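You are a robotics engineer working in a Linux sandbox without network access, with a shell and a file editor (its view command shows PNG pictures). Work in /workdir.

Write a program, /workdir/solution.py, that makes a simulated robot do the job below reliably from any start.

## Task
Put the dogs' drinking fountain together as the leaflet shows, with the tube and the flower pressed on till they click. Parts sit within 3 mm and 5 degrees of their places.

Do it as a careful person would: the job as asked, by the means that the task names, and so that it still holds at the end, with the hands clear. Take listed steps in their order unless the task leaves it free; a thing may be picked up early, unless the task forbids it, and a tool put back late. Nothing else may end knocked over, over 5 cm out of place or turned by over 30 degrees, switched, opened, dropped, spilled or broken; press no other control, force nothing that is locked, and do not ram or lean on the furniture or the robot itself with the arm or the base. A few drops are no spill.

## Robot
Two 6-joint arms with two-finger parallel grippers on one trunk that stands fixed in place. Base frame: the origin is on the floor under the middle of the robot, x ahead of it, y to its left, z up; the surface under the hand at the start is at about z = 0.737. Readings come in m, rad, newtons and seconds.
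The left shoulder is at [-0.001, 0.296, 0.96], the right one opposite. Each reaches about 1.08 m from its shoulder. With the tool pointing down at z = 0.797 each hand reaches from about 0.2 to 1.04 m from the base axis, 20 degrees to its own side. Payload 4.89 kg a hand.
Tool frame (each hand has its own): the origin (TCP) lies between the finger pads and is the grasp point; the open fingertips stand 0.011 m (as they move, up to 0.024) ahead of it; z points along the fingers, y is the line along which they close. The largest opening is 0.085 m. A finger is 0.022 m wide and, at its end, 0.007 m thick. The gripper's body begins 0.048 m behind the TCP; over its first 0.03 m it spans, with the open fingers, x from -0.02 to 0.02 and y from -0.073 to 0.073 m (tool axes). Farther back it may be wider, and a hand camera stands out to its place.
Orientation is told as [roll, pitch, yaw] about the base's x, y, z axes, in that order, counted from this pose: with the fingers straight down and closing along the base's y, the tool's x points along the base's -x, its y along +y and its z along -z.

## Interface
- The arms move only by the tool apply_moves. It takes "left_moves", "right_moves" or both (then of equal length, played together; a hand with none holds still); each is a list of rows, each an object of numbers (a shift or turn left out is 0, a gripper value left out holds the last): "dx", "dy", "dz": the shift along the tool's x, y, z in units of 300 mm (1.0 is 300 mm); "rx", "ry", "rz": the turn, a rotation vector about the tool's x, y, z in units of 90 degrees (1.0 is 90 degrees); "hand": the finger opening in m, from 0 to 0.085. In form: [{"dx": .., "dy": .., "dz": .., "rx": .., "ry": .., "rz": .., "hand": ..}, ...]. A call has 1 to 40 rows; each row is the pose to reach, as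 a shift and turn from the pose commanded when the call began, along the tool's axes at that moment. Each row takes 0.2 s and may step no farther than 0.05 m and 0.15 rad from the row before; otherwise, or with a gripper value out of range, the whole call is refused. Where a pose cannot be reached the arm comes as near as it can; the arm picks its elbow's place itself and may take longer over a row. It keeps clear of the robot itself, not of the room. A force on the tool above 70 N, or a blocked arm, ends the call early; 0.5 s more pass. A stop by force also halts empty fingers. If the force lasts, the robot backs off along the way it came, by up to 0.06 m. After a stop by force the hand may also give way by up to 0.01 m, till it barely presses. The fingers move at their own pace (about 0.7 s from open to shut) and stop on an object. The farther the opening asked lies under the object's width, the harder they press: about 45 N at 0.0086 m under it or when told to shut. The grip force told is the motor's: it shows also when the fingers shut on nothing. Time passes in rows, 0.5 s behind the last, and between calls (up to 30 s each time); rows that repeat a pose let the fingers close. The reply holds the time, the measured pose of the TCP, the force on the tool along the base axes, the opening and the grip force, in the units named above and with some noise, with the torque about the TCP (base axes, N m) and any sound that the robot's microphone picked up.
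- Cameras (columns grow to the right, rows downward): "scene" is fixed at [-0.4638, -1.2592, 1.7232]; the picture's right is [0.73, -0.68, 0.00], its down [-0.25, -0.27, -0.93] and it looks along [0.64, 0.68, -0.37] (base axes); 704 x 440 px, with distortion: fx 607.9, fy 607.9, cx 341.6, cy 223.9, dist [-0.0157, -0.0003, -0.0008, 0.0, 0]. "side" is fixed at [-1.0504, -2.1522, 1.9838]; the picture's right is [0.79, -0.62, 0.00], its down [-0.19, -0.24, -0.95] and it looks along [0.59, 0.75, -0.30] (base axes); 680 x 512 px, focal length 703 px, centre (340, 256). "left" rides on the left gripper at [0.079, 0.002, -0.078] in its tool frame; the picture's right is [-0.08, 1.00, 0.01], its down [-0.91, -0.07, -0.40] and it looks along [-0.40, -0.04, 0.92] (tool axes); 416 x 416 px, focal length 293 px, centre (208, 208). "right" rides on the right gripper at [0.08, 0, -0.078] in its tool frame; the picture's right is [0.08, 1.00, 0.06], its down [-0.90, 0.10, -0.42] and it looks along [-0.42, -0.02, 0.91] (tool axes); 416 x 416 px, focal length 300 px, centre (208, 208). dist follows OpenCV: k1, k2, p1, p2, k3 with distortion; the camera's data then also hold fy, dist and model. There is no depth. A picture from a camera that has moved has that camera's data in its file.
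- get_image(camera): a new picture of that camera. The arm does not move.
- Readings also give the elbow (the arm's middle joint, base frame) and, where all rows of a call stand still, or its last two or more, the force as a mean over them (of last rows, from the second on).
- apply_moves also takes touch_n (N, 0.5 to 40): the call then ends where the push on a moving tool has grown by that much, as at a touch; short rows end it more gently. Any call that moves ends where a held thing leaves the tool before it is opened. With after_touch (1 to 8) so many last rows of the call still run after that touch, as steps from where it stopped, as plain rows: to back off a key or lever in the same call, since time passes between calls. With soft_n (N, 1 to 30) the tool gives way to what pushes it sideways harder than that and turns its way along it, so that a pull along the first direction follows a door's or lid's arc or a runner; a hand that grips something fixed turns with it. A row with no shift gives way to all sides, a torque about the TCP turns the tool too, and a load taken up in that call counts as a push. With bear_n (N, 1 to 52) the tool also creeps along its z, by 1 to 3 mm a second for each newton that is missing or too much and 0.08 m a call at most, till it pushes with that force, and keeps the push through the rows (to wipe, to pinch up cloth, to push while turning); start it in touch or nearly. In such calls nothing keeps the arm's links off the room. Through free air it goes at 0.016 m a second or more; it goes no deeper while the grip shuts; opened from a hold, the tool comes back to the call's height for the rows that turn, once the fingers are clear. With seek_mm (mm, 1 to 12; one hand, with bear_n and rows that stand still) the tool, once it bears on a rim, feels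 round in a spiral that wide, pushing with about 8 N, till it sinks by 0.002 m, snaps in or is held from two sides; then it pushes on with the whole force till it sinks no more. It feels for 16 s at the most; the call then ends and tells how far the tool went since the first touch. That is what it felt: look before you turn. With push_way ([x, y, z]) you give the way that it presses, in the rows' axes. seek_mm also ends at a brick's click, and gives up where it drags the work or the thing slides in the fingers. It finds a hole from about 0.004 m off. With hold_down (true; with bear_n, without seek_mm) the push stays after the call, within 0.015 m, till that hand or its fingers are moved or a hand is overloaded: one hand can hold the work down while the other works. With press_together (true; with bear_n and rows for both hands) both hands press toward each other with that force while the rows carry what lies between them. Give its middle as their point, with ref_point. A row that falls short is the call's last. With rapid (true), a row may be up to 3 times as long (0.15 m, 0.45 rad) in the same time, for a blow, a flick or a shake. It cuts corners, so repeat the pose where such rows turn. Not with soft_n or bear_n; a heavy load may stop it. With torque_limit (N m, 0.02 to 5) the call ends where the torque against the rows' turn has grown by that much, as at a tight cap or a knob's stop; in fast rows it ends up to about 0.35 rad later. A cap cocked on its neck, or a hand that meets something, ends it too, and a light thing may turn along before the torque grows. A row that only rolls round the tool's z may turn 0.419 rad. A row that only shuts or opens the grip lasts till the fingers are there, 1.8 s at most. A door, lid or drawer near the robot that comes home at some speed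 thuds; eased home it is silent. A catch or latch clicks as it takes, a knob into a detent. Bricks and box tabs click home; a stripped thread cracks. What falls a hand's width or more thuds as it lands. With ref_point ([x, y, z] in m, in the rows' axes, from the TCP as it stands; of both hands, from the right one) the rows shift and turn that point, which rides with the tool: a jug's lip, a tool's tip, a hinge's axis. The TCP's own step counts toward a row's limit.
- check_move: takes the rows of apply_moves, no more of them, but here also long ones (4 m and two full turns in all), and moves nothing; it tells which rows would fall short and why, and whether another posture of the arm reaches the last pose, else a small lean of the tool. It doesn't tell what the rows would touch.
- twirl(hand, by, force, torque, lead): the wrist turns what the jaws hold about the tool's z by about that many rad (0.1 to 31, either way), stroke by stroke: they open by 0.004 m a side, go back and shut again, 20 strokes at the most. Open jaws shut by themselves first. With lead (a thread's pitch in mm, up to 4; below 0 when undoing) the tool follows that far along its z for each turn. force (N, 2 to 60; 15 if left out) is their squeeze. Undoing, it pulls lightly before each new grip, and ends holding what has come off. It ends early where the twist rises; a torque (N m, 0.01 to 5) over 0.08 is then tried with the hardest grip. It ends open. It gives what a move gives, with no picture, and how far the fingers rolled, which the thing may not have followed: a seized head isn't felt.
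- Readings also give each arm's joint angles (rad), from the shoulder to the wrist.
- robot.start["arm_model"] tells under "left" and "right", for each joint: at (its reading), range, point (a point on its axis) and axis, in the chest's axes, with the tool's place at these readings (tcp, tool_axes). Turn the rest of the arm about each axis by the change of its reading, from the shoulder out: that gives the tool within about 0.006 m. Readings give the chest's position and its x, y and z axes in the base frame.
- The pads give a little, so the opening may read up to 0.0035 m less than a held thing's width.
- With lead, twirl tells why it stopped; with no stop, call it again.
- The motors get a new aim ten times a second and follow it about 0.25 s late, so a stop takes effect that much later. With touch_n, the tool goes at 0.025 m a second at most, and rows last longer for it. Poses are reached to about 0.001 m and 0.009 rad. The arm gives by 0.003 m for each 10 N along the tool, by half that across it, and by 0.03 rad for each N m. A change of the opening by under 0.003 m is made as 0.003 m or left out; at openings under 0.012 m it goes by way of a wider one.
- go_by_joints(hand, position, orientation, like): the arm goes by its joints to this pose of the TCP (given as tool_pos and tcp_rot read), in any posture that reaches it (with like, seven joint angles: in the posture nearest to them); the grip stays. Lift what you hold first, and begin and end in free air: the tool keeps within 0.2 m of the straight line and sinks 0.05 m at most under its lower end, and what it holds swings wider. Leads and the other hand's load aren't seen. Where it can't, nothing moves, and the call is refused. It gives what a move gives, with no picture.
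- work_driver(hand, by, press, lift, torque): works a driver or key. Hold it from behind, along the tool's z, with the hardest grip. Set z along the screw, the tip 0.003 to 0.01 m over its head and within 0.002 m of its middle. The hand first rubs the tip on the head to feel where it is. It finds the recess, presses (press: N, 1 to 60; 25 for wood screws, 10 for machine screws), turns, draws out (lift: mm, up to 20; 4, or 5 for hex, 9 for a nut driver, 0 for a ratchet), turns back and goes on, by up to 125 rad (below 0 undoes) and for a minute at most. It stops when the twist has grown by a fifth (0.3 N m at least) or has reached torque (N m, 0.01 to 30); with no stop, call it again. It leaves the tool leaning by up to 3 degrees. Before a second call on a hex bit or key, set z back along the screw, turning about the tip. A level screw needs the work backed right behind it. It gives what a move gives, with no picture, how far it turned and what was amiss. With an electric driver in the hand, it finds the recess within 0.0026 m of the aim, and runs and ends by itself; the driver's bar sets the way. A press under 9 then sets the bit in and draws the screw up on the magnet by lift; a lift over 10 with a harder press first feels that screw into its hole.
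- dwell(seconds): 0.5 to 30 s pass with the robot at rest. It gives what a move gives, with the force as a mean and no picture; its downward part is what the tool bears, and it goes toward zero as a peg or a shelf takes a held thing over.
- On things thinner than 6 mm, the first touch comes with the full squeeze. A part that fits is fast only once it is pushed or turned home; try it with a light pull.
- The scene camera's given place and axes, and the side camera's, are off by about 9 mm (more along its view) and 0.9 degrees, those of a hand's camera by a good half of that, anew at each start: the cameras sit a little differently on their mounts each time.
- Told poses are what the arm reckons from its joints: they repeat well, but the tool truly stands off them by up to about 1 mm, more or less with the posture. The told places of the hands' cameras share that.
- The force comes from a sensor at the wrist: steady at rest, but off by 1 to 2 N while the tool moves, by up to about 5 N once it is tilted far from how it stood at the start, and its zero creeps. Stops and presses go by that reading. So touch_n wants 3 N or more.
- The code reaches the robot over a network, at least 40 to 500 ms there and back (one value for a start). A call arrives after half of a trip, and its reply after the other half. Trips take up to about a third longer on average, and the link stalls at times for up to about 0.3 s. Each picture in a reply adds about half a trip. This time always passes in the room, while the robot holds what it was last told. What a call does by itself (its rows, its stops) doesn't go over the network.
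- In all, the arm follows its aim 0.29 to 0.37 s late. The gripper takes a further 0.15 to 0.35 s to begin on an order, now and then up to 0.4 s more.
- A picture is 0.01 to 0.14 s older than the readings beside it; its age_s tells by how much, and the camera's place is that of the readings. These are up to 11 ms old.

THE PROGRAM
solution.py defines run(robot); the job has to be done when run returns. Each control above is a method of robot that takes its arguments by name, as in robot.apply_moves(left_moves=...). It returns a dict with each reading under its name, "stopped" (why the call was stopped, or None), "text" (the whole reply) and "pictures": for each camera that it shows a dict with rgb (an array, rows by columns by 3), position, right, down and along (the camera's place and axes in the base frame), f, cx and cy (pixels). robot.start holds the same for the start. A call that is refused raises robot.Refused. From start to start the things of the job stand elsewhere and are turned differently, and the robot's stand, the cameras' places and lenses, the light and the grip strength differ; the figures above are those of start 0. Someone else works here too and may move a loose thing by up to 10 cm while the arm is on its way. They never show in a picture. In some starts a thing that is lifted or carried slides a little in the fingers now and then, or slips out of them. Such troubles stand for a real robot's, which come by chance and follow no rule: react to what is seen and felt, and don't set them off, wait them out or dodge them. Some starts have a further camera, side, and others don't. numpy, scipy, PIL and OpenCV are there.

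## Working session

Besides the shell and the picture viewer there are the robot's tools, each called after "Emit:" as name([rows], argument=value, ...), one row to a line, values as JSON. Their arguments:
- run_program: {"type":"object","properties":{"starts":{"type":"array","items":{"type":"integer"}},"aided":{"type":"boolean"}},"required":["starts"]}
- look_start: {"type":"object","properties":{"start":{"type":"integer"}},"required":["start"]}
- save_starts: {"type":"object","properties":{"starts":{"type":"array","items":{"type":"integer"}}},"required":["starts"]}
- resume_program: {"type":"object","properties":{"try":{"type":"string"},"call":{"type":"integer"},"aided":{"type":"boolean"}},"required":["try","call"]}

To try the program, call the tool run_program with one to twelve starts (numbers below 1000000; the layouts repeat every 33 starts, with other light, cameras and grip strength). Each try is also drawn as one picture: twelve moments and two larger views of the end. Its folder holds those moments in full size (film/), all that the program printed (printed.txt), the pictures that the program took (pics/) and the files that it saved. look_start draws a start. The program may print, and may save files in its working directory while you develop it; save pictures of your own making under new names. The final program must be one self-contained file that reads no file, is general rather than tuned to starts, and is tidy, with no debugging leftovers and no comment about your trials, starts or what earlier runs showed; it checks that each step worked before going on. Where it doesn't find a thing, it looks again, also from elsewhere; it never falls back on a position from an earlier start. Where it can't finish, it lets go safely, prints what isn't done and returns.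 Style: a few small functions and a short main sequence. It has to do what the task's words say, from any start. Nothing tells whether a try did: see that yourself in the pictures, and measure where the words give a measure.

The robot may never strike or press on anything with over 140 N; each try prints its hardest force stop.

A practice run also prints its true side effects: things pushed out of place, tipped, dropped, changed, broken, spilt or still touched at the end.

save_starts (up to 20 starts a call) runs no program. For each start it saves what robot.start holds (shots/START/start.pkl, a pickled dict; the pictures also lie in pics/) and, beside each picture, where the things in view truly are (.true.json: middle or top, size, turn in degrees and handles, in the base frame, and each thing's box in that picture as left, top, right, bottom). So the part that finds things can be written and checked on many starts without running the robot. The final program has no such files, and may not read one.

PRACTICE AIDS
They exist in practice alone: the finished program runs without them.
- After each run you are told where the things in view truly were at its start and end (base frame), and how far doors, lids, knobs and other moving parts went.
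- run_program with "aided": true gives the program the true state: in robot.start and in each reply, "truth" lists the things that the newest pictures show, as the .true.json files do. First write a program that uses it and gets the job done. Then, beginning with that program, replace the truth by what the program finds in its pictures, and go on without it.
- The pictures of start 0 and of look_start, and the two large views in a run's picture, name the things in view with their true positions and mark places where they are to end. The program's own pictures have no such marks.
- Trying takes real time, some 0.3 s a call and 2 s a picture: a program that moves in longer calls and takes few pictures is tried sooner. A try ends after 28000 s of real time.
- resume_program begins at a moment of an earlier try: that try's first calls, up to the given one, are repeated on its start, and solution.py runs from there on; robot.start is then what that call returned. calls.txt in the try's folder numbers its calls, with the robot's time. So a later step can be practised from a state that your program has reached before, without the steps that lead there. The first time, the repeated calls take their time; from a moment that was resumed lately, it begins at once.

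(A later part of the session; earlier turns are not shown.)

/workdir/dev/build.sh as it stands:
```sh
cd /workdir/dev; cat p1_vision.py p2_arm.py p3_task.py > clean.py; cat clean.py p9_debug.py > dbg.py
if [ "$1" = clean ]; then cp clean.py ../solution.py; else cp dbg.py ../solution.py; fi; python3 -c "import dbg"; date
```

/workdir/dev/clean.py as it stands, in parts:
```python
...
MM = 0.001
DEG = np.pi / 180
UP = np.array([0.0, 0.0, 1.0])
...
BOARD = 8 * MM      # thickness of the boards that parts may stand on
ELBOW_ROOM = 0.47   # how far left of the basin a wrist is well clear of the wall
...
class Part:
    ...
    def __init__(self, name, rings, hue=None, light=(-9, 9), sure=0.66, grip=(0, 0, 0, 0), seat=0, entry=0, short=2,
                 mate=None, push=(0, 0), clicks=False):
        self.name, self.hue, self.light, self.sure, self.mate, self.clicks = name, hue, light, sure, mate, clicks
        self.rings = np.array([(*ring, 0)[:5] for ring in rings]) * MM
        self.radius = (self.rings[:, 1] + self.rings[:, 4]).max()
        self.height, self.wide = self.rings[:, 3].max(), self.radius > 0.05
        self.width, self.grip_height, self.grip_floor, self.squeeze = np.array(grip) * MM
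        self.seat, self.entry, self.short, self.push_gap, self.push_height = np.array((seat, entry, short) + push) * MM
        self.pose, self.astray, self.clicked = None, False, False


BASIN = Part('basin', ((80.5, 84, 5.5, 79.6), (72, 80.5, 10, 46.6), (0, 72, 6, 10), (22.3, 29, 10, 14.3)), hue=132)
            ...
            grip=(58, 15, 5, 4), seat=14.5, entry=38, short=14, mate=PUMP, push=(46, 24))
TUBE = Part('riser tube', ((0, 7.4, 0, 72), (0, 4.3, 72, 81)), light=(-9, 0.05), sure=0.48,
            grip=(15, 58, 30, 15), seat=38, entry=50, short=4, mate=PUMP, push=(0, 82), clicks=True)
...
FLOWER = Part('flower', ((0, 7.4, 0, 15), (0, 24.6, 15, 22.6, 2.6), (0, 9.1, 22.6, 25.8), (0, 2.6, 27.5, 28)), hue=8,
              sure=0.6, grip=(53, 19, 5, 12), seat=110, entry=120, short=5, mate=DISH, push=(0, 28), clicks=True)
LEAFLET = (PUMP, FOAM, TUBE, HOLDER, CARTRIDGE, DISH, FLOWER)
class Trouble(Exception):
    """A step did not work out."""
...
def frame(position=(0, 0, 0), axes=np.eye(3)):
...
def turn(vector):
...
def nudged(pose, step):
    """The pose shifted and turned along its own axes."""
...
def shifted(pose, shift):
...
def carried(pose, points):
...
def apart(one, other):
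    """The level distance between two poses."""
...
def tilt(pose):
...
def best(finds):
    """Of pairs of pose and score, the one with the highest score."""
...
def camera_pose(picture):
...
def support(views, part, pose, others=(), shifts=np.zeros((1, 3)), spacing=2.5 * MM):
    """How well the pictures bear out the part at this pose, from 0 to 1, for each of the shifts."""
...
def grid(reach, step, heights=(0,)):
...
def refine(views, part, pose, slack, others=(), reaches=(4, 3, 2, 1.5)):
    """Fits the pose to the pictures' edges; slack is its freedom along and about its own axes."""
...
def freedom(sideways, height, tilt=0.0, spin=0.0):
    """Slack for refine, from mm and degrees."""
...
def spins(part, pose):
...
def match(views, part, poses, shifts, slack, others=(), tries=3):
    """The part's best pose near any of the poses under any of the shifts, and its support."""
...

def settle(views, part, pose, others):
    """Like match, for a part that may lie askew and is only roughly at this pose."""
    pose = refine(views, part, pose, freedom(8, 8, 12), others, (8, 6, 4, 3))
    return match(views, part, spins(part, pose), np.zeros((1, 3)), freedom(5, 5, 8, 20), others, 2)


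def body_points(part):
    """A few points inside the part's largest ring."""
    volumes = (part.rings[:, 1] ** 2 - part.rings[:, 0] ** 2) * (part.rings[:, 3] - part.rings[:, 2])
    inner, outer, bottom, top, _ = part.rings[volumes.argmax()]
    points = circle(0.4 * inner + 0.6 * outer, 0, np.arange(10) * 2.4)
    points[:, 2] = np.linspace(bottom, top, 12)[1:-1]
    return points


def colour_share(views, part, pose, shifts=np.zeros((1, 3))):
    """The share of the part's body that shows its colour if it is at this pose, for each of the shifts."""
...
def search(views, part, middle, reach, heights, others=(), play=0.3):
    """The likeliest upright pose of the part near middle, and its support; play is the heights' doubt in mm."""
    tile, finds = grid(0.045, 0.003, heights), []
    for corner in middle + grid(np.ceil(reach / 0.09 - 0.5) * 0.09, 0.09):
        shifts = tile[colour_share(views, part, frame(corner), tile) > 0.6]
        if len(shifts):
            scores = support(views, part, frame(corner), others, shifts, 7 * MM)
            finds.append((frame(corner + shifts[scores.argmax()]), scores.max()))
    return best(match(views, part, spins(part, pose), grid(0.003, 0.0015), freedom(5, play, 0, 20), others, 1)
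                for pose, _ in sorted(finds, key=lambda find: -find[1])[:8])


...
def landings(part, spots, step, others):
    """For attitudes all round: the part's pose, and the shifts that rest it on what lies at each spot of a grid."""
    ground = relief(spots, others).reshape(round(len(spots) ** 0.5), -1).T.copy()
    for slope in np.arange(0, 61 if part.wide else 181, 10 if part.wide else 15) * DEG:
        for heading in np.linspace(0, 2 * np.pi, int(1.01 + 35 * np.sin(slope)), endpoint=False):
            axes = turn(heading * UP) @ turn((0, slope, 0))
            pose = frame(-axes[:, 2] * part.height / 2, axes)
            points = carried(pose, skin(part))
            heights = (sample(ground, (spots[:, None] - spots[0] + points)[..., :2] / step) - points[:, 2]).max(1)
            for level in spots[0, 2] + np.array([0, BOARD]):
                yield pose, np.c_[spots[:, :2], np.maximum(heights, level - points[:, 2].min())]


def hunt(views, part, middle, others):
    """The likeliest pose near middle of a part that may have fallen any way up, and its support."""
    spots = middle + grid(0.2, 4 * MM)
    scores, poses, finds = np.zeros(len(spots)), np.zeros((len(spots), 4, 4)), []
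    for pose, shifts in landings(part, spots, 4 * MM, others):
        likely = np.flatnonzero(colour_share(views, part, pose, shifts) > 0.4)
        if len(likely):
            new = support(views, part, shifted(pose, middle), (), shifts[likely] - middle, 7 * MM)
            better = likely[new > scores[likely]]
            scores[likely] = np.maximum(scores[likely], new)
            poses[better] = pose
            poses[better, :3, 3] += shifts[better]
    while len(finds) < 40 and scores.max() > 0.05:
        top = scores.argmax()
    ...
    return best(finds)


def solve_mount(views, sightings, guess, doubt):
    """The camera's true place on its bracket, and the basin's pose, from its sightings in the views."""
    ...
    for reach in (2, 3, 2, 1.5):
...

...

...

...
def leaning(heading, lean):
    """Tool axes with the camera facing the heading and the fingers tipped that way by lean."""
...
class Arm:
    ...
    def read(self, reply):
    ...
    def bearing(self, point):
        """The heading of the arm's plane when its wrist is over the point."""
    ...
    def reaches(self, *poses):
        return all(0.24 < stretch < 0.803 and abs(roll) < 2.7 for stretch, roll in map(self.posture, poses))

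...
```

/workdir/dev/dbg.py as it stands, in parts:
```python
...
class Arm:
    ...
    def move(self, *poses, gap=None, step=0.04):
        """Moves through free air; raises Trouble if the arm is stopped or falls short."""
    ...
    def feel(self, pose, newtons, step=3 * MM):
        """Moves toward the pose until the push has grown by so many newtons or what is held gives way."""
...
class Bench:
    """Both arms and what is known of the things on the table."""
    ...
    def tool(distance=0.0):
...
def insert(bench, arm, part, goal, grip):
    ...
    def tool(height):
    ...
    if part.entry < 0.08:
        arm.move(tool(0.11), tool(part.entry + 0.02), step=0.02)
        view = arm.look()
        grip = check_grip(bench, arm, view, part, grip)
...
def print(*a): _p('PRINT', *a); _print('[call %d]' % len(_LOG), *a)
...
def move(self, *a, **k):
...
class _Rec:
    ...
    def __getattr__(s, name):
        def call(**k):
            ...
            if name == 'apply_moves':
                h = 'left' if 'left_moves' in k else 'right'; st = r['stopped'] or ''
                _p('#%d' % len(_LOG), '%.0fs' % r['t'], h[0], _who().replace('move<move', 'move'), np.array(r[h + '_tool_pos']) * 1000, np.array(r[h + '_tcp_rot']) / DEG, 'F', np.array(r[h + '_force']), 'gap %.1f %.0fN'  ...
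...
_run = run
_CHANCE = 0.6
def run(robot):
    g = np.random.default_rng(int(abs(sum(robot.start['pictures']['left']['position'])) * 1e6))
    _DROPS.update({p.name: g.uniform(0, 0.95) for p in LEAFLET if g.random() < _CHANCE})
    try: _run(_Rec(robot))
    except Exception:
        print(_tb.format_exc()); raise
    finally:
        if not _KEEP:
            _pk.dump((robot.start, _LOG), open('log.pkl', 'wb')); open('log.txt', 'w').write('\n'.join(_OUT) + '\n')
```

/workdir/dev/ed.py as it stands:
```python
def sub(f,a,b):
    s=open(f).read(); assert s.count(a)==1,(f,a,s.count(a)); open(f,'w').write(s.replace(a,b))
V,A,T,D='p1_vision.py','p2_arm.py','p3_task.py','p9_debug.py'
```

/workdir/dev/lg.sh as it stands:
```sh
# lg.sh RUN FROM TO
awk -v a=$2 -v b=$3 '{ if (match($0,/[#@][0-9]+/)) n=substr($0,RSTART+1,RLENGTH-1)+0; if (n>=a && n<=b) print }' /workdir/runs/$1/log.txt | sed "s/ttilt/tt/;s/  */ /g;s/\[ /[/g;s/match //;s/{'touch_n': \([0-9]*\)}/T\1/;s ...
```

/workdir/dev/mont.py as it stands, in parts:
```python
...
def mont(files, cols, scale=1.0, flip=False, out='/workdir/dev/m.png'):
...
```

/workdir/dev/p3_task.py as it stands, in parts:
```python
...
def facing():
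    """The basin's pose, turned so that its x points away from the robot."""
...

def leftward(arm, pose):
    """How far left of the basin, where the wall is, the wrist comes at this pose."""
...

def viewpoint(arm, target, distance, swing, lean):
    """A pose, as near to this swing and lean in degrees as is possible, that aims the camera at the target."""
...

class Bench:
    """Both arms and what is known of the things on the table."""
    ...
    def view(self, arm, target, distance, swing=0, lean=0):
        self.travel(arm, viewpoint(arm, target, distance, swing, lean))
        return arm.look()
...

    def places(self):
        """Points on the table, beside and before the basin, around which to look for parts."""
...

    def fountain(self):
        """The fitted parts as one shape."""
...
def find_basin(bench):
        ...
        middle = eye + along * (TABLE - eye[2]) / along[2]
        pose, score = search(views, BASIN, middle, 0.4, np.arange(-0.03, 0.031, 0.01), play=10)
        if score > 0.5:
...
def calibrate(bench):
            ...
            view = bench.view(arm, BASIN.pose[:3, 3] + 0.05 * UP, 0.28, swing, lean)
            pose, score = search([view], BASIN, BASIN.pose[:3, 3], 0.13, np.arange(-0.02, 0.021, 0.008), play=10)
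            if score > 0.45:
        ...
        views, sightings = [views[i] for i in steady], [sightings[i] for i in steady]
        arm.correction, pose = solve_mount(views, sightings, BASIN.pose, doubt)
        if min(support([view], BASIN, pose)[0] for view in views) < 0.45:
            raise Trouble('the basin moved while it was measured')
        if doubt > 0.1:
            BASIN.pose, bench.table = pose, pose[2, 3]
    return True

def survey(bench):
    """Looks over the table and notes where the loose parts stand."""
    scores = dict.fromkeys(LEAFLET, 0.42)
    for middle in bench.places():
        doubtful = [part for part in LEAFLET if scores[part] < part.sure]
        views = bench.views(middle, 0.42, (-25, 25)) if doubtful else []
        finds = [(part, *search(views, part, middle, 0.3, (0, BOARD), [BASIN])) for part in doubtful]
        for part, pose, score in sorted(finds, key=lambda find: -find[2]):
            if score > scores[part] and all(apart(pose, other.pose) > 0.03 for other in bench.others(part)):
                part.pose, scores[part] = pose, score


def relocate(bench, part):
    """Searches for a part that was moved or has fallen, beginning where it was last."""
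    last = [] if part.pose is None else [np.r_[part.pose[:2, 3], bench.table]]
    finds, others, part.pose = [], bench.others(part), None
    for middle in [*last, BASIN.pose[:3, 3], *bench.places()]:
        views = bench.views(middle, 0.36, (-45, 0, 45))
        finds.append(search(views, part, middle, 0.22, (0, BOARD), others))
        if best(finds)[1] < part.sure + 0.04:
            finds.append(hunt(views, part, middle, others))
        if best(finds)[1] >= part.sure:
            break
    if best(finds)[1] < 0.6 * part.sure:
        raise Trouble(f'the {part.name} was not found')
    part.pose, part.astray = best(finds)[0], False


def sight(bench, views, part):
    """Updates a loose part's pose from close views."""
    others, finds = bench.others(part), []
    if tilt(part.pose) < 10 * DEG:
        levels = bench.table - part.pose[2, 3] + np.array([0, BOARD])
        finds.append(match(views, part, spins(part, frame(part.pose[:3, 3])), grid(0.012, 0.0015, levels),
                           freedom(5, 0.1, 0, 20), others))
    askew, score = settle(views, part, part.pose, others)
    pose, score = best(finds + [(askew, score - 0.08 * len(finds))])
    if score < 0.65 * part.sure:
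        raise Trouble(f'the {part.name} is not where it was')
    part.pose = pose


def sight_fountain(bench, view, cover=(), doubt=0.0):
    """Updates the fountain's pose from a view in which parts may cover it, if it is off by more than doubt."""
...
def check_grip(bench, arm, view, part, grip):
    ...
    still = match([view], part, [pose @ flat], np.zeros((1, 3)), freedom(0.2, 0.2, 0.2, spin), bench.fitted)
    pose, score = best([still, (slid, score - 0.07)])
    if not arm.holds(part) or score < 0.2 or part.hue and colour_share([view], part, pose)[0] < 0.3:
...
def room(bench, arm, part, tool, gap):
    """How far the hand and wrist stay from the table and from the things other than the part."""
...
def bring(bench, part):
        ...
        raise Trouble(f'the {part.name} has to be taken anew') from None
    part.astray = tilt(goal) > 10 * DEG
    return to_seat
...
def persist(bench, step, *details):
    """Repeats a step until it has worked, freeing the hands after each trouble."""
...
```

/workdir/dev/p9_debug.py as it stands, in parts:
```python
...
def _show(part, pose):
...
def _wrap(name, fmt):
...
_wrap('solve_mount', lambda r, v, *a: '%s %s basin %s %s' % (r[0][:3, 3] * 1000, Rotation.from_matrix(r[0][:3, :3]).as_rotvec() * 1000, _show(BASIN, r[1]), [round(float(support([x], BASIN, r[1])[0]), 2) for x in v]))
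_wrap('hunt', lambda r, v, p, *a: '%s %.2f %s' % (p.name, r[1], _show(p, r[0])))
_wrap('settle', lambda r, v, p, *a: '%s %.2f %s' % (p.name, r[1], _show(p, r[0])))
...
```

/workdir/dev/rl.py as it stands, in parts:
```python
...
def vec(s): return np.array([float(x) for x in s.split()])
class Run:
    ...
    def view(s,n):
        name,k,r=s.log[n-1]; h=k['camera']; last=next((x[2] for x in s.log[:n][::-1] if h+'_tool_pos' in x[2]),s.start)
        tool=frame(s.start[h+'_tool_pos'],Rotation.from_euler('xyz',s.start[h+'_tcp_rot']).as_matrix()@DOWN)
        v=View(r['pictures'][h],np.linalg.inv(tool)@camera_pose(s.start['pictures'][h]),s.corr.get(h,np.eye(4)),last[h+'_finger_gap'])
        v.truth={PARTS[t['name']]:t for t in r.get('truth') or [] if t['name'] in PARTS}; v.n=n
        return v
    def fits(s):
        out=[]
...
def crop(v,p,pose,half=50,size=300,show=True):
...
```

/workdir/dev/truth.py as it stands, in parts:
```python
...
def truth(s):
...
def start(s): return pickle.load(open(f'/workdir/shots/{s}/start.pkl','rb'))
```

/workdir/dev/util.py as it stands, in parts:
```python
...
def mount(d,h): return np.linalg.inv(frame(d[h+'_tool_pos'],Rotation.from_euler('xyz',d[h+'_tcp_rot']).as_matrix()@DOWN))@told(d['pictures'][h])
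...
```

```bash
cd /workdir/dev; cat mkexp.py; python3 - <<'E'
from ed import *
sub(V,"((0, 7.4, 0, 72), (0, 4.3, 72, 81))","((0, 7.4, 0, 72), (0, 5.3, 0, 0), (0, 4.3, 72, 81))")
s=open(V).read()
i=s.index("def settle("); j=s.index("def body_points")
s=s[:i]+'''def settle(views, part, pose, others):
    """Like match, for a part that may lie askew, or the other way round, and is only roughly at this pose."""
    ends = [pose] + [nudged(pose, (0, 0, part.height, np.pi, 0, 0))] * (part.steepest > 90)
    rough = [refine(views, part, end, freedom(8, 8, 12), others, (8, 6, 4, 3)) for end in ends]
    return best(match(views, part, spins(part, pose), np.zeros((1, 3)), freedom(5, 5, 8, 20), others, 2)
                for pose in rough)


'''+s[j:]
i=s.index("def hunt("); j=s.index("def solve_mount")
s=s[:i]+'''def hunt(views, part, middle, reach, others):
    """Poses near middle, with their support and the best first, of a part that may have fallen any way up."""
    step = 2 * MM + reach / 100
    spots = middle + grid(reach, step)
    scores, poses, finds = np.zeros(len(spots)), np.zeros((len(spots), 4, 4)), []
    for pose, shifts in landings(part, spots, step, others):
        likely = np.flatnonzero(colour_share(views, part, pose, shifts) > 0.4)
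        if len(likely):
            new = support(views, part, shifted(pose, middle), (), shifts[likely] - middle, 7 * MM)
            better = likely[new > scores[likely]]
            scores[likely] = np.maximum(scores[likely], new)
            poses[better] = pose
            poses[better, :3, 3] += shifts[better]
    while len(finds) < 40 and scores.max() > 0.05:
        top = scores.argmax()
        pose, score = settle(views, part, poses[top], others)
        finds.append((pose, score * (colour_share(views, part, pose)[0] > 0.35)))
        scores[np.linalg.norm(spots - spots[top], axis=1) < 2.3 * step] = 0
    return sorted(finds, key=lambda find: -find[1])


'''+s[j:]
open(V,'w').write(s)
sub(V,"np.arange(0, 61 if part.wide else 181, 10 if part.wide else 15)","np.arange(0, part.steepest + 1, 10 if part.wide else 15)")
sub(V,"""        self.width, self.grip_height""","""        self.steepest = 60 if self.wide else 90 if len(rings) == 1 else 180  # a plain ring has no upside
        self.width, self.grip_height""")
sub(V,"""    for corner in middle + grid(np.ceil(reach / 0.09 - 0.5) * 0.09, 0.09):
        shifts = tile[colour_share(views, part, frame(corner), tile) > 0.6]
""","""    for corner in middle + grid(np.ceil(reach / 0.09 - 0.5) * 0.09, 0.09):
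        near = np.linalg.norm(corner + tile - middle, axis=1) < reach
        shifts = tile[near & (colour_share(views, part, frame(corner), tile) > 0.6)]
""")
sub(A,"0.24 < stretch","0.29 < stretch")
s=open(T).read()
i=s.index("def viewpoint("); j=s.index("class Bench")
s=s[:i]+'''def viewpoint(bench, arm, target, distance, swing, lean):
    """A pose, as near to this distance, swing and lean (in degrees) as may be, that aims the camera at the target."""
    options = np.array(list(product(range(swing - 90, swing + 91, 15), range(-20, 46, 5), (0, 0.04, 0.08))))
    for swing, lean, extra in options[np.argsort(abs(options - (swing, lean, 0)) @ (3, 1, 600))]:
        axes = leaning(arm.bearing(target) + swing * DEG, lean * DEG)
        pose = frame(target - axes @ (arm.mount[:3, 3] + (distance + extra) * arm.mount[:3, 2]), axes)
        if arm.reaches(pose) and leftward(arm, pose) < ELBOW_ROOM and room(bench, arm, None, pose, 0.085) > 0.015:
            return pose
    raise Trouble(f'the {arm.side} hand cannot look at {target.round(2)}')


'''+s[j:]
i=s.index("def survey("); j=s.index("def sight_fountain")
s=s[:i]+'''def survey(bench):
    """Looks over the table and notes where the loose parts stand."""
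    scores = {part: 0.7 * part.sure for part in LEAFLET}
    for middle in places():
        views = bench.views(middle, 0.4, (-25, 25))
        finds = [(part, *search(views, part, middle, 0.24, (0, BOARD), [BASIN])) for part in LEAFLET]
        for part, pose, score in sorted(finds, key=lambda find: -find[2]):
            if score > scores[part] and all(apart(pose, other.pose) > other.radius for other in bench.others(part)):
                part.pose, scores[part] = pose, score
        if all(scores[part] > part.sure for part in LEAFLET):
            break
    return True


def guesses(bench, part, middles):
    """Points where distant views, around one middle after the other, seem to show the part."""
    others = bench.others(part)
    for middle in middles:
        views = bench.views(middle, 0.36, (-45, 0, 45))
        for finds in (lambda: [search(views, part, middle, 0.22, (0, BOARD), others)],
                      lambda: hunt(views, part, middle, 0.18, others)[:5]):
            yield from (carried(pose, part.height / 2 * UP) for pose, score in finds() if score > 0.7 * part.sure)


def relocate(bench, part):
    """Searches for a part that was moved or has fallen, beginning where it was last, and looks closely at it."""
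    last = [] if part.pose is None else [np.r_[part.pose[:2, 3], bench.table]]
    tried, finds, others, part.pose = [], [], bench.others(part), None
    for guess in guesses(bench, part, [*last, BASIN.pose[:3, 3], *places()]):
        if all(np.linalg.norm(guess - old) > 0.02 for old in tried):
            tried.append(guess)
            views, under = bench.views(guess, 0.17 + 1.3 * part.radius, (-60, 0, 60)), np.r_[guess[:2], bench.table]
            pose, score = search(views, part, under, 0.03, (0, BOARD), others)
            finds += [(pose, score + 0.05)] + hunt(views, part, under, 0.03, others)
            if best(finds)[1] > part.sure:
                break
    if best(finds)[1] < 0.7 * part.sure:
        raise Trouble(f'the {part.name} was not found')
    part.pose, part.astray = best(finds)[0], False


def sight(bench, views, part):
    """Updates a loose part's pose from views on the way to it."""
    levels, others = bench.table - part.pose[2, 3] + np.array([0, BOARD]), bench.others(part)
    if tilt(part.pose) < DEG and abs(levels).min() < 3 * MM:
        pose, score = match(views, part, spins(part, part.pose), grid(0.012, 0.0015, levels), freedom(5, 0.1, 0, 20),
                            others)
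    else:
        pose, score = match(views, part, [part.pose], grid(0.003, 0.001), freedom(0.5, 0.5, 0.5, 2), others)
    if score < 0.6 * part.sure:
        raise Trouble(f'the {part.name} is not where it was')
    part.pose = pose


'''+s[j:]
i=s.index("    def places("); j=s.index("    def fountain(")
s=s[:i]+s[j:]
open(T,'w').write(s)
sub(T,"def leftward(",'''def places():
    """Points on the table, beside and before the basin, around which to look for parts."""
    return carried(facing(), np.array([(-0.02, 0.26, 0), (0.08, -0.29, 0), (-0.15, -0.27, 0), (-0.15, 0.1, 0)]))


def leftward(''')
sub(T,"viewpoint(arm, target, distance, swing, lean))","viewpoint(self, arm, target, distance, swing, lean))")
sub(T,"        survey(bench)\n","        persist(bench, survey)\n")
sub(T,"part.astray = tilt(goal) > 10 * DEG","part.astray = part is FLOWER or tilt(goal) > 10 * DEG  # it may tip over")
sub(T,"(slid, score - 0.07)])","(slid, score - 0.07 - 0.3 * tilt(np.linalg.inv(pose) @ slid))])")
sub(T,"""        arm.correction, pose = solve_mount(views, sightings, BASIN.pose, doubt)
        if min(support([view], BASIN, pose)[0] for view in views) < 0.45:
            raise Trouble('the basin moved while it was measured')
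""","""        correction, pose = solve_mount(views, sightings, BASIN.pose, doubt)
        if min(support([view], BASIN, pose)[0] for view in views) < 0.45:
            raise Trouble('the basin moved while it was measured')
        arm.correction = correction
""")
sub(T,"search(views, BASIN, middle, 0.4,","search(views, BASIN, middle, 0.45,")
sub(T,"BASIN.pose[:3, 3], 0.13, np","BASIN.pose[:3, 3], 0.135, np")
sub(D,"_wrap('hunt', lambda r, v, p, *a: '%s %.2f %s' % (p.name, r[1], _show(p, r[0])))","_wrap('hunt', lambda r, v, p, *a: '%s %.2f %s' % (p.name, best(r)[1], _show(p, best(r)[0])))")
E
sh build.sh; grep -h solve_mount ../runs/01[34]*/log.txt | sed 's/.*err//;s/ttilt 0//' | paste - - | head -22
```

```text
"""python3 mkexp.py RUN CALL exp.py : builds solution.py = debug build + restore() + experiment"""
import sys
from rl import *
R=Run(sys.argv[1]); n=int(sys.argv[2]); poses={}
for k,who,p,sc,pose in R.fits():
    if k<=n and sc>.45 and who in('survey','sight','sight_fountain'): poses[p.name]=pose[:3,3].tolist()
z=poses['basin'][2] if 'basin' in poses else None
if z is None:
    m=[re.search(r'basin \[(.*?)\]',l) for l in R.txt if 'solve_mount' in l][0]; poses['basin']=(vec(m[1])/1000).tolist(); z=poses['basin'][2]
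code='''
def restore(robot, fitted):
    bench = Bench(robot); bench.table = %r
    for arm in bench.arms: arm.correction = np.array(%r[arm.side])
    for p in (BASIN,) + LEAFLET: p.pose = frame(%r[p.name])
    bench.fitted += LEAFLET[:fitted]; bench.set_fountain(BASIN.pose)
    return bench
'''%(z,{k:v.tolist() for k,v in R.corr.items()},poses)
open('../solution.py','w').write(open('dbg.py').read()+code+open(sys.argv[3]).read())
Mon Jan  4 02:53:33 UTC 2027
 [ 0.4 -0.1  0.4]  [0.72, 0.7, 0.74, 0.73, 0.74]	 [ 0.5 -0.5  0.4]  [0.79, 0.75, 0.76, 0.79, 0.76]
 [ 0.2 -0.2 -0.2]  [0.79, 0.71, 0.77, 0.77, 0.78]	 [ 0.6 -0.4 -0.2]  [0.73, 0.73, 0.73, 0.74, 0.75]
 [ 0.4 -0.6 -0.2]  [0.8, 0.77, 0.8, 0.82, 0.74]	 [-0.1 -0.3 -0. ]  [0.79, 0.74, 0.79, 0.79, 0.75]
 [ 0.8 -0.7 -0.7]  [0.75, 0.7, 0.74, 0.74, 0.71]	 [ 0.7 -0.6 -0.4]  [0.8, 0.78, 0.8, 0.8, 0.78]
 [-0.2 -0.7 -0.1]  [0.78, 0.75, 0.79, 0.76, 0.8]	 [ 0.  -0.3 -0. ]  [0.79, 0.76, 0.76, 0.8, 0.77]
 [-0.5 -1.1 -0.5]  [0.75, 0.76, 0.77, 0.81, 0.73]	 [-0.5 -0.7 -0.3]  [0.78, 0.78, 0.81, 0.82, 0.78]
 [ 0.4 -0.2 -0.1]  [0.77, 0.73, 0.76, 0.78, 0.74]	 [ 0.5 -0.1 -0.1]  [0.77, 0.72, 0.73, 0.76, 0.76]
 [ 1.4 -0.2  0.8]  [0.77, 0.72, 0.76, 0.79, 0.75]	 [ 0.6 -0.1  0.6]  [0.71, 0.74, 0.73, 0.75, 0.7]
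 [-0.5  0.6  0.5]  [0.72, 0.71, 0.76, 0.76, 0.73]	 [-0.5  0.9  0.6]  [0.8, 0.74, 0.78, 0.82, 0.79]
 [ 0.6 -2.   0.3]  [0.78, 0.78, 0.76, 0.82, 0.75]	 [ 0.2 -0.7  0.3]  [0.76, 0.72, 0.7, 0.74, 0.72]
 [ 1.  -0.6  1.5]  [0.78, 0.73, 0.74, 0.76, 0.74]	 [ 0.9 -0.   1.6]  [0.77, 0.72, 0.74, 0.76, 0.74]
 [ 0.3  0.7 -0.3]  [0.7, 0.71, 0.72, 0.74, 0.72]	 [ 0.4  0.5 -0.3]  [0.78, 0.75, 0.78, 0.79, 0.77]
 [-0.5  0.7  0.4]  [0.76, 0.7, 0.75, 0.76, 0.75]	 [0.3 0.4 0.4]  [0.79, 0.78, 0.78, 0.8, 0.78]
 [ 0.3 -0.8 -0.1]  [0.76, 0.73, 0.72, 0.72, 0.72]	 [ 0.2 -0.5 -0.1]  [0.82, 0.78, 0.8, 0.81, 0.8]
 [ 0.3 -0.9 -0. ]  [0.78, 0.73, 0.77, 0.78, 0.74]	 [ 40.2 -31.8   0. ]  [0.09, 0.11, 0.1, 0.27, 0.05]
 [ 0.3 -0.1  0.1]  [0.76, 0.77, 0.77, 0.79, 0.73]	 [ 0.3 -0.  -0.4]  [0.76, 0.76, 0.78, 0.78, 0.75]
 [ 0.3  0.1 -0.7]  [0.78, 0.74, 0.77, 0.79, 0.74]	 [ 0.2 -0.  -0.4]  [0.78, 0.75, 0.78, 0.78, 0.75]
 [0.3 0.  0. ]  [0.77, 0.74, 0.77, 0.8, 0.73]	 [ 0.3 -0.  -0.5]  [0.76, 0.75, 0.78, 0.77, 0.73]
 [ 0.3 -0.1 -1.1]  [0.76, 0.74, 0.78, 0.79, 0.75]	 [ 0.4 -0.2 -1.1]  [0.77, 0.76, 0.77, 0.79, 0.74]
 [ 0.4 -0.  -0.9]  [0.76, 0.74, 0.78, 0.79, 0.74]	 [ 0.2 -1.1  0.3]  [0.77, 0.72, 0.78, 0.76, 0.77]
 [ 0.3 -1.1  0.4]  [0.74, 0.71, 0.69, 0.73, 0.73]	 [0.5 0.1 1.9]  [0.8, 0.79, 0.81, 0.82, 0.73]
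 [0.4 0.3 1.8]  [0.75, 0.71, 0.72, 0.77, 0.74]	 [ 0.4 -0.9  0. ]  [0.8, 0.77, 0.82, 0.82, 0.78]
```

```bash
cd /workdir/dev; python3 - <<'E'
from ed import *
sub(T,"for view in views) < 0.45:","for view in views) < 0.55:")
sub(T,"""        arm.move(tool(0.11), tool(part.entry + 0.02), step=0.02)
""","""        arm.move(tool(0.11))
        arm.feel(tool(part.entry + 0.02), 5, 5 * MM)
""")
E
cat > mkexp.py <<'E'
"""python3 mkexp.py RUN:CALL:NFITTED ... : builds solution.py = debug build that resumes with one part from those moments"""
import sys
from rl import *
cases={}
for spec in sys.argv[1:]:
    name,n,k=spec.split(':'); R=Run(name); n=int(n); k=int(k); poses={}
    m=[re.search(r'basin \[(.*?)\]',l) for l in R.txt if 'solve_mount' in l][0]; poses['basin']=(vec(m[1])/1000).tolist()
    for c,who,p,sc,pose in R.fits():
        if c<=n and sc>.45 and who in('sight','sight_fountain') or c<=n and who=='survey' and sc>p.sure: poses[p.name]=pose[:3,3].tolist()
    r=R.log[n-1][2]; h='left' if 'left_moves' in R.log[n-1][1] else 'right'; poses[LEAFLET[k].name]=list(r[h+'_tool_pos'])
    cases[(h,)+tuple(r[h+'_tool_pos'])]=(k,{a:v.tolist() for a,v in R.corr.items()},poses)
code='''
_CHANCE = 0
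def _run(robot):
    cases = %r
    k, corr, poses = cases[min(cases, key=lambda c: np.linalg.norm(np.subtract(robot.start[c[0] + '_tool_pos'], c[1:])))]
    bench = Bench(robot); bench.table = poses['basin'][2]
    for arm in bench.arms: arm.correction = np.array(corr[arm.side])
    for p in (BASIN,) + LEAFLET: p.pose = frame(poses[p.name]) if p.name in poses else None
    bench.fitted += LEAFLET[:k]
    for p in bench.fitted: p.pose = shifted(BASIN.pose, p.seat * UP)
    LEAFLET[k].astray = True
    try: persist(bench, fit, LEAFLET[k]); print('fitted')
    except Trouble as t: print('Stopped', t)
'''%cases
open('../solution.py','w').write(open('dbg.py').read()+code)
E
sh build.sh; python3 mkexp.py 014_start27:102:2 014_start20:84:2 014_start20:355:6 014_start25:114:2; tail -c 600 ../solution.py | head -3
```

```text
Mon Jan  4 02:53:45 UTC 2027
8558, -0.1795, 0.9175]})}
    k, corr, poses = cases[min(cases, key=lambda c: np.linalg.norm(np.subtract(robot.start[c[0] + '_tool_pos'], c[1:])))]
    bench = Bench(robot); bench.table = poses['basin'][2]
```

Emit:
resume_program(try="014_start27", call=102, aided=true)

```text
start 27: the program crashed; ended at 166 s after 0 calls; force stops 0; side effects: none; picture: runs/015_start27/film.png
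truly, at the start (base frame, m): fountain basin middle [0.892, -0.213, 0.786], turned -104.0 degrees; fountain pump middle [0.783, 0.041, 0.776], turned -32.0 degrees; foam sleeve middle [0.774, 0.116, 0.766], turned 96.0 degrees; filter holder middle [0.874, -0.423, 0.768], turned 82.0 degrees; carbon cartridge middle [0.641, -0.413, 0.755], turned 91.0 degrees; drinking dish middle [0.91, 0.087, 0.77], turned 41.0 degrees; riser tube middle [0.894, -0.55, 0.795], turned -124.0 degrees; flower spout middle [0.756, -0.402, 0.768], turned 10.0 degrees; spout parts board middle [0.835, -0.443, 0.755], turned -91.0 degrees; pump parts board middle [0.873, 0.064, 0.752], turned -80.0 degrees
truly, at the end (base frame, m): fountain basin middle [0.892, -0.213, 0.786], turned -104.0 degrees; fountain pump middle [0.892, -0.213, 0.774], turned -77.0 degrees; foam sleeve middle [0.892, -0.213, 0.773], turned 125.0 degrees; filter holder middle [0.874, -0.423, 0.768], turned 82.0 degrees; carbon cartridge middle [0.641, -0.413, 0.755], turned 91.0 degrees; drinking dish middle [0.91, 0.087, 0.77], turned 41.0 degrees; riser tube middle [0.879, -0.375, 0.771], turned -137.0 degrees; flower spout middle [0.756, -0.402, 0.768], turned 10.0 degrees; spout parts board middle [0.835, -0.443, 0.755], turned -91.0 degrees; fountain leaflet middle [1.109, -0.323, 0.879], turned -98.0 degrees; poodle head middle [0.803, -0.646, 0.575], turned -98.0 degrees
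truly, parts that move: pink gift box right inner wall turns from 90 (shut) to 0 (open) degrees: 0 at the start, 0 to 0 on the way, 0 at the end; pink gift box right front ear turns from 90 (shut) to 0 (open) degrees: -0 at the start, -0 to -0 on the way, -0 at the end
Traceback (most recent call last):
  File "solution.py", line 1160, in run
    g = np.random.default_rng(int(abs(sum(robot.start['pictures']['left']['position'])) * 1e6))
                                          ~~~~~~~~~~~~~~~~~~~~~~~^^^^^^^^
KeyError: 'left'
```

```bash
cd /workdir/dev; sed -i "s/robot.start\['pictures'\]\['left'\]\['position'\]/list(robot.start['pictures'].values())[0]['position']/" p9_debug.py; sh build.sh; python3 mkexp.py 014_start27:102:2 014_start20:84:2 014_start20:355:6 014_start25:114:2; wc -l clean.py
```

```text
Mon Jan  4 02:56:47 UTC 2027
1082 clean.py
```

Emit:
resume_program(try="014_start27", call=102, aided=true)

```text
start 27: the program crashed; ended at 166 s after 0 calls; force stops 0; side effects: none; picture: runs/016_start27/film.png
truly, at the start (base frame, m): fountain basin middle [0.892, -0.213, 0.786], turned -104.0 degrees; fountain pump middle [0.783, 0.041, 0.776], turned -32.0 degrees; foam sleeve middle [0.774, 0.116, 0.766], turned 96.0 degrees; filter holder middle [0.874, -0.423, 0.768], turned 82.0 degrees; carbon cartridge middle [0.641, -0.413, 0.755], turned 91.0 degrees; drinking dish middle [0.91, 0.087, 0.77], turned 41.0 degrees; riser tube middle [0.894, -0.55, 0.795], turned -124.0 degrees; flower spout middle [0.756, -0.402, 0.768], turned 10.0 degrees; spout parts board middle [0.835, -0.443, 0.755], turned -91.0 degrees; pump parts board middle [0.873, 0.064, 0.752], turned -80.0 degrees
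truly, at the end (base frame, m): fountain basin middle [0.892, -0.213, 0.786], turned -104.0 degrees; fountain pump middle [0.892, -0.213, 0.774], turned -77.0 degrees; foam sleeve middle [0.892, -0.213, 0.773], turned 125.0 degrees; filter holder middle [0.874, -0.423, 0.768], turned 82.0 degrees; carbon cartridge middle [0.641, -0.413, 0.755], turned 91.0 degrees; drinking dish middle [0.91, 0.087, 0.77], turned 41.0 degrees; riser tube middle [0.879, -0.375, 0.771], turned -137.0 degrees; flower spout middle [0.756, -0.402, 0.768], turned 10.0 degrees; spout parts board middle [0.835, -0.443, 0.755], turned -91.0 degrees; fountain leaflet middle [1.109, -0.323, 0.879], turned -98.0 degrees; poodle head middle [0.803, -0.646, 0.575], turned -98.0 degrees
Traceback (most recent call last):
  File "solution.py", line 1160, in run
    g = np.random.default_rng(int(abs(sum(list(robot.start['pictures'].values())[0]['position'])) * 1e6))
                                          ~~~~~~~~~~~~~~~~~~~~~~~~~~~~~~~~~~~~~~^^^
IndexError: list index out of range
```

Emit:
resume_program(try="014_start20", call=355, aided=true)

```text
start 20: the program crashed; ended at 750 s after 0 calls; force stops 0; side effects: none; picture: runs/017_start20/film.png
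truly, at the start (base frame, m): fountain basin middle [0.805, 0.055, 0.786], turned -87.0 degrees; fountain pump middle [0.699, 0.215, 0.776], turned 59.0 degrees; foam sleeve middle [0.691, 0.319, 0.766], turned -134.0 degrees; filter holder middle [0.819, 0.313, 0.768], turned 106.0 degrees; carbon cartridge middle [0.639, -0.229, 0.755], turned 34.0 degrees; drinking dish middle [0.845, -0.17, 0.77], turned 89.0 degrees; riser tube middle [0.911, -0.273, 0.795], turned -88.0 degrees; flower spout middle [0.659, -0.326, 0.76], turned 67.0 degrees; pump parts board middle [0.779, 0.303, 0.752], turned -85.0 degrees
truly, at the end (base frame, m): fountain basin middle [0.806, 0.055, 0.786], turned -87.0 degrees; fountain pump middle [0.806, 0.055, 0.774], turned 44.0 degrees; foam sleeve middle [0.806, 0.056, 0.773], turned -144.0 degrees; filter holder middle [0.806, 0.055, 0.807], turned 82.0 degrees; carbon cartridge middle [0.806, 0.055, 0.806], turned 65.0 degrees; drinking dish middle [0.807, 0.055, 0.835], turned 111.0 degrees; riser tube middle [0.806, 0.055, 0.825], turned 73.0 degrees; flower spout middle [0.596, -0.23, 0.76], turned 134.0 degrees; spout parts board middle [0.834, -0.194, 0.755], turned -75.0 degrees; model collar middle [0.737, -0.446, 0.555], turned -89.0 degrees; fountain leaflet middle [1.085, 0.06, 0.879], turned -93.0 degrees
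Traceback (most recent call last):
  File "solution.py", line 1160, in run
    g = np.random.default_rng(int(abs(sum(list(robot.start['pictures'].values())[0]['position'])) * 1e6))
                                          ~~~~~~~~~~~~~~~~~~~~~~~~~~~~~~~~~~~~~~^^^
IndexError: list index out of range
```

```bash
cd /workdir/dev; sed -i "s/list(robot.start\['pictures'\].values())\[0\]\['position'\]/robot.start['pictures']['left']['position'] if _CHANCE else [0]/" p9_debug.py; python3 - <<'E'
from ed import *
sub('rl.py',"camera_pose(s.start['pictures'][h])","camera_pose(s.start['pictures'].get(h) or s.log[h=='right'][2]['pictures'][h])")
E
sh build.sh; python3 mkexp.py 014_start27:102:2 014_start20:84:2 014_start20:355:6 014_start25:114:2; wc -l p?_*.py; grep -o "^def [a-z_]*" clean.py | sort | uniq -d
```

```text
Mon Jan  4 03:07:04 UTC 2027
  418 p1_vision.py
  149 p2_arm.py
  515 p3_task.py
   85 p9_debug.py
 1167 total
```

Emit:
resume_program(try="014_start27", call=102, aided=true)

```text
start 27: the program ran to its end; ended at 638 s after 157 calls; force stops 0; side effects: none; picture: runs/018_start27/film.png
truly, at the start (base frame, m): fountain basin middle [0.892, -0.213, 0.786], turned -104.0 degrees; fountain pump middle [0.783, 0.041, 0.776], turned -32.0 degrees; foam sleeve middle [0.774, 0.116, 0.766], turned 96.0 degrees; filter holder middle [0.874, -0.423, 0.768], turned 82.0 degrees; carbon cartridge middle [0.641, -0.413, 0.755], turned 91.0 degrees; drinking dish middle [0.91, 0.087, 0.77], turned 41.0 degrees; riser tube middle [0.894, -0.55, 0.795], turned -124.0 degrees; flower spout middle [0.756, -0.402, 0.768], turned 10.0 degrees; spout parts board middle [0.835, -0.443, 0.755], turned -91.0 degrees; pump parts board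 middle [0.873, 0.064, 0.752], turned -80.0 degrees
truly, at the end (base frame, m): fountain basin middle [0.892, -0.213, 0.786], turned -104.0 degrees; fountain pump middle [0.892, -0.213, 0.774], turned -77.0 degrees; foam sleeve middle [0.892, -0.213, 0.773], turned 125.0 degrees; filter holder middle [0.874, -0.423, 0.768], turned 82.0 degrees; carbon cartridge middle [0.641, -0.413, 0.755], turned 91.0 degrees; drinking dish middle [0.91, 0.087, 0.77], turned 41.0 degrees; riser tube middle [0.892, -0.213, 0.825], turned -70.0 degrees; flower spout middle [0.756, -0.402, 0.768], turned 10.0 degrees; fountain leaflet middle [1.109, -0.323, 0.879], turned -98.0 degrees; spout parts board middle [0.835, -0.443, 0.755], turned -91.0 degrees; pump parts board middle [0.873, 0.064, 0.752], turned -80.0 degrees
truly, parts that move: pink gift box right inner wall turns from 90 (shut) to 0 (open) degrees: 0 at the start, 0 to 0 on the way, 0 at the end; pink gift box right front ear turns from 90 (shut) to 0 (open) degrees: -0 at the start, -0 to -0 on the way, -0 at the end
[call 60] Trouble: the riser tube cannot be reached
[call 157] fitted
```

Emit:
resume_program(try="014_start20", call=355, aided=true)

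```text
start 20: the program ran to its end; ended at 2427 s after 467 calls; force stops 0; side effects: none; picture: runs/019_start20/film.png
truly, at the start (base frame, m): fountain basin middle [0.805, 0.055, 0.786], turned -87.0 degrees; fountain pump middle [0.699, 0.215, 0.776], turned 59.0 degrees; foam sleeve middle [0.691, 0.319, 0.766], turned -134.0 degrees; filter holder middle [0.819, 0.313, 0.768], turned 106.0 degrees; carbon cartridge middle [0.639, -0.229, 0.755], turned 34.0 degrees; drinking dish middle [0.845, -0.17, 0.77], turned 89.0 degrees; riser tube middle [0.911, -0.273, 0.795], turned -88.0 degrees; flower spout middle [0.659, -0.326, 0.76], turned 67.0 degrees; pump parts board middle [0.779, 0.303, 0.752], turned -85.0 degrees
truly, at the end (base frame, m): fountain basin middle [0.806, 0.055, 0.786], turned -87.0 degrees; drinking dish middle [0.807, 0.055, 0.835], turned 111.0 degrees; riser tube middle [0.806, 0.055, 0.825], turned 73.0 degrees; flower spout middle [0.596, -0.23, 0.76], turned 134.0 degrees; pump parts board middle [0.779, 0.303, 0.752], turned -85.0 degrees; spout parts board middle [0.834, -0.194, 0.755], turned -75.0 degrees
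[call 53] Trouble: the flower was not found
[call 95] Trouble: the flower was not found
[call 137] Trouble: the flower was not found
[call 179] Trouble: the flower was not found
[call 223] Trouble: the flower is not where it was
[call 275] Trouble: the flower was not found
[call 317] Trouble: the flower was not found
[call 361] Trouble: the flower is not where it was
[call 415] Trouble: the flower is not where it was
[call 467] Trouble: the flower was not found
[call 467] Stopped a step failed again and again
```

```bash
cd /workdir; sh dev/lg.sh 018_start27 0 215 | grep -E "hunt|PRINT|choose|reach|check_grip c|pick riser|feel<pick" | cut -c1-120; echo; sh dev/lg.sh 019_start20 0 230 | grep -E "hunt|choose" | grep -v " 0.00 " | cut -c1-120 | head -12; cd dev; cat > a1.py <<'E'
from rl import *
r=Run('019_start20'); ims=[]
for l in r.txt:
    m=re.match(r'\s+@(\d+) hunt relocate',l)
    if m: n=int(m[1]); break
vs=[r.view(k) for k in (n-4,n-2,n)]; t=vs[0].truth[FLOWER]
P=frame(np.array(t['centre'])+.014*UP,turn((np.pi,0,0)))
P,sc=match(vs,FLOWER,spins(FLOWER,P),grid(.001,.001),freedom(1,.1,0,20)); print(sc)
ims=[crop(v,FLOWER,P,60,330,show=s) for s in (0,1) for v in vs]
mont(ims,3)
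E
python3 a1.py
```

```text
 @10 hunt guesses riser tube 0.40 [967.4 -521.9 754.4] tilt 79.8 err [85.7 -106.7 -9.4] tt 81
 @18 hunt relocate riser tube 0.37 [965.5 -499.3 758.3] tilt 31.8 err [69.2 -111.4 22.2] tt 81
 @27 hunt relocate riser tube 0.31 [1036.6 -138.7 753.1] tilt 89.5 err [151.3 195.8 -17.5] tt 81
 @36 hunt relocate riser tube 0.41 [960.9 -468.8 769.2] tilt 62.1 err [72.7 -58.8 17.4] tt 81
 @43 hunt guesses riser tube 0.43 [709. -312.8 757.9] tilt 96.2 err [-129.2 62.5 -17.5] tt 81
 @51 hunt relocate riser tube 0.33 [710.1 -307.7 754.1] tilt 89.7 err [-127.9 66.4 -16.6] tt 81
 @60 hunt relocate riser tube 0.65 [866.6 -346.1 774.6] tilt 98.5 err [2.9 -8.6 -2.5] tt 81
PRINT Trouble: the riser tube cannot be reached
 @70 hunt guesses riser tube 0.37 [974.3 -447. 752.9] tilt 70.7 err [77.2 -106.2 -4.5] tt 81
 @78 hunt relocate riser tube 0.41 [947.8 -448.3 793.3] tilt 118.2 err [78.5 -108.1 2.9] tt 81
 @87 hunt relocate riser tube 0.28 [965.6 -419.8 762.3] tilt 89.1 err [87.3 -3.8 -8.1] tt 81
 @96 hunt relocate riser tube 0.43 [927.4 -466.4 797.3] tilt 127.4 err [63.3 -62.5 1.3] tt 81
 @105 hunt relocate riser tube 0.39 [917.1 -492.2 795. ] tilt 118.4 err [55.6 -85.7 4.5] tt 81
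 @112 hunt guesses riser tube 0.46 [864.5 -346.6 776.1] tilt 98.2 err [-0.7 -9.8 -0.7] tt 81
 @120 hunt relocate riser tube 0.63 [893.5 -412.1 764.1] tilt 81.4 err [-0.8 0.4 -0.7] tt 81
 @120 choose_route bring riser tube relay cost 256 right lean -60 gap 23 goal tilt 0
#127 r feel<pick<bring [863.6 -353.5 794.5] [16. -20.1 -75.5] F [1. -0.6 0.6] gap 22.8 0N T5 
 @129 pick riser tube 0.45 [893. -411.5 764.2] tilt 81.0 err [-0.5 0.9 -0.4] tt 81
 @132 check_grip carry SAME col 0.86 [707. -213.3 857.2] tilt 0.2 err [-0.8 0.7 0.2] tt 1
 @136 choose_route bring riser tube direct cost 21 right lean 0 gap 33 goal tilt 0
#142 r feel<pick<bring [706.5 -213.8 811.8] [0.1 0.1 0. ] F [0.2 -0.1 0.7] gap 33.2 0N T5 
 @144 pick riser tube 0.44 [706.4 -213.8 746. ] tilt 0.0 err [-0.6 0.2 0. ] tt 1
 @147 check_grip carry SAME col 0.87 [891.7 -213.2 854.6] tilt 0.0 err [-1.3 -0.2 -0.4] tt 0
PRINT fitted

 @12 hunt guesses flower 0.50 [594.1 -234.8 774.4] tilt 162.6 err [-0. -1.1 1.1] tt 180
 @20 hunt relocate flower 0.40 [594.3 -224.3 774. ] tilt 164.5 err [-0.4 2.2 0.5] tt 180
 @46 hunt guesses flower 0.50 [597.4 -234.9 774.5] tilt 165.2 err [0.8 -1.4 1. ] tt 180
 @80 hunt guesses flower 0.49 [597.6 -234.8 774.7] tilt 164.5 err [0.8 -1.2 1.2] tt 180
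 @88 hunt relocate flower 0.39 [596.1 -235.6 774.1] tilt 164.5 err [0.4 -1.8 0.6] tt 180
 @122 hunt guesses flower 0.50 [597.8 -234.8 774.3] tilt 164.4 err [0.9 -1.1 0.8] tt 180
 @130 hunt relocate flower 0.38 [596.5 -236.1 775. ] tilt 162.9 err [0.2 -2. 1.6] tt 180
 @172 hunt relocate flower 0.38 [597. -235.1 773.8] tilt 166.3 err [0.8 -1.7 0.2] tt 180
 @172 hunt guesses flower 0.50 [597.8 -234.5 774.2] tilt 165.6 err [1. -1.1 0.6] tt 180
 @214 hunt relocate flower 0.43 [597.2 -233.1 772.4] tilt 169.5 err [1.1 -0.6 -1.4] tt 180
 @214 hunt guesses flower 0.51 [597.6 -233.9 773.2] tilt 166.8 err [0.9 -0.8 -0.5] tt 180
 @221 choose_route bring flower relay cost 213 left lean -135 gap 61 goal tilt 90Traceback (most recent call last):
  File "/workdir/dev/a1.py", line 6, in <module>
    vs=[r.view(k) for k in (n-4,n-2,n)]; t=vs[0].truth[FLOWER]
        ~~~~~~^^^
  File "/workdir/dev/rl.py", line 18, in view
    name,k,r=s.log[n-1]; h=k['camera']; last=next((x[2] for x in s.log[:n][::-1] if h+'_tool_pos' in x[2]),s.start)
                           ~^^^^^^^^^^
KeyError: 'camera'
```

View /workdir/dev/m.png

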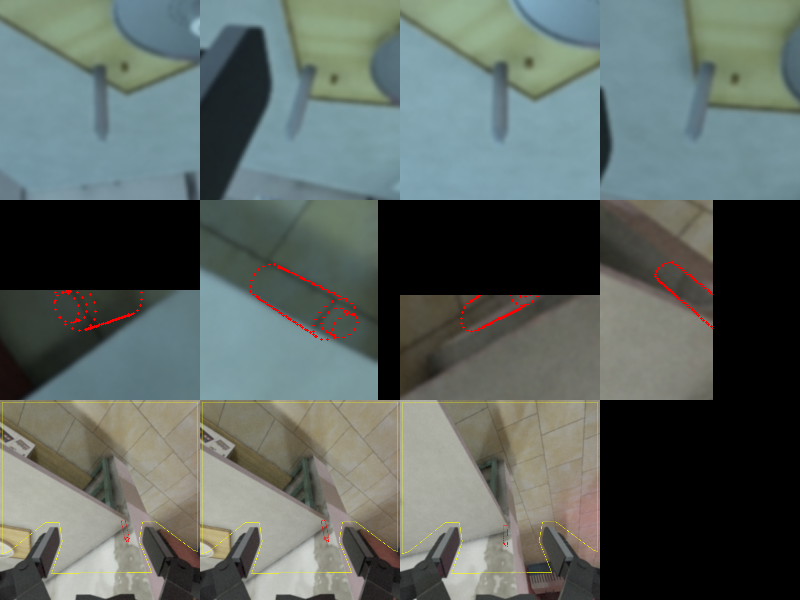

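```bash
cd /workdir/dev; python3 - <<'E'
from ed import *
sub('rl.py',"    def fits(s):","""    def last(s,n,k=3):
        return [s.view(i) for i in [i for i in range(1,n+1) if s.log[i-1][0]=='get_image'][-k:]]
    def fits(s):""")
sub('a1.py',"[r.view(k) for k in (n-4,n-2,n)]","r.last(n)")
E
python3 a1.py
```

```text
0.4031800213195726
```

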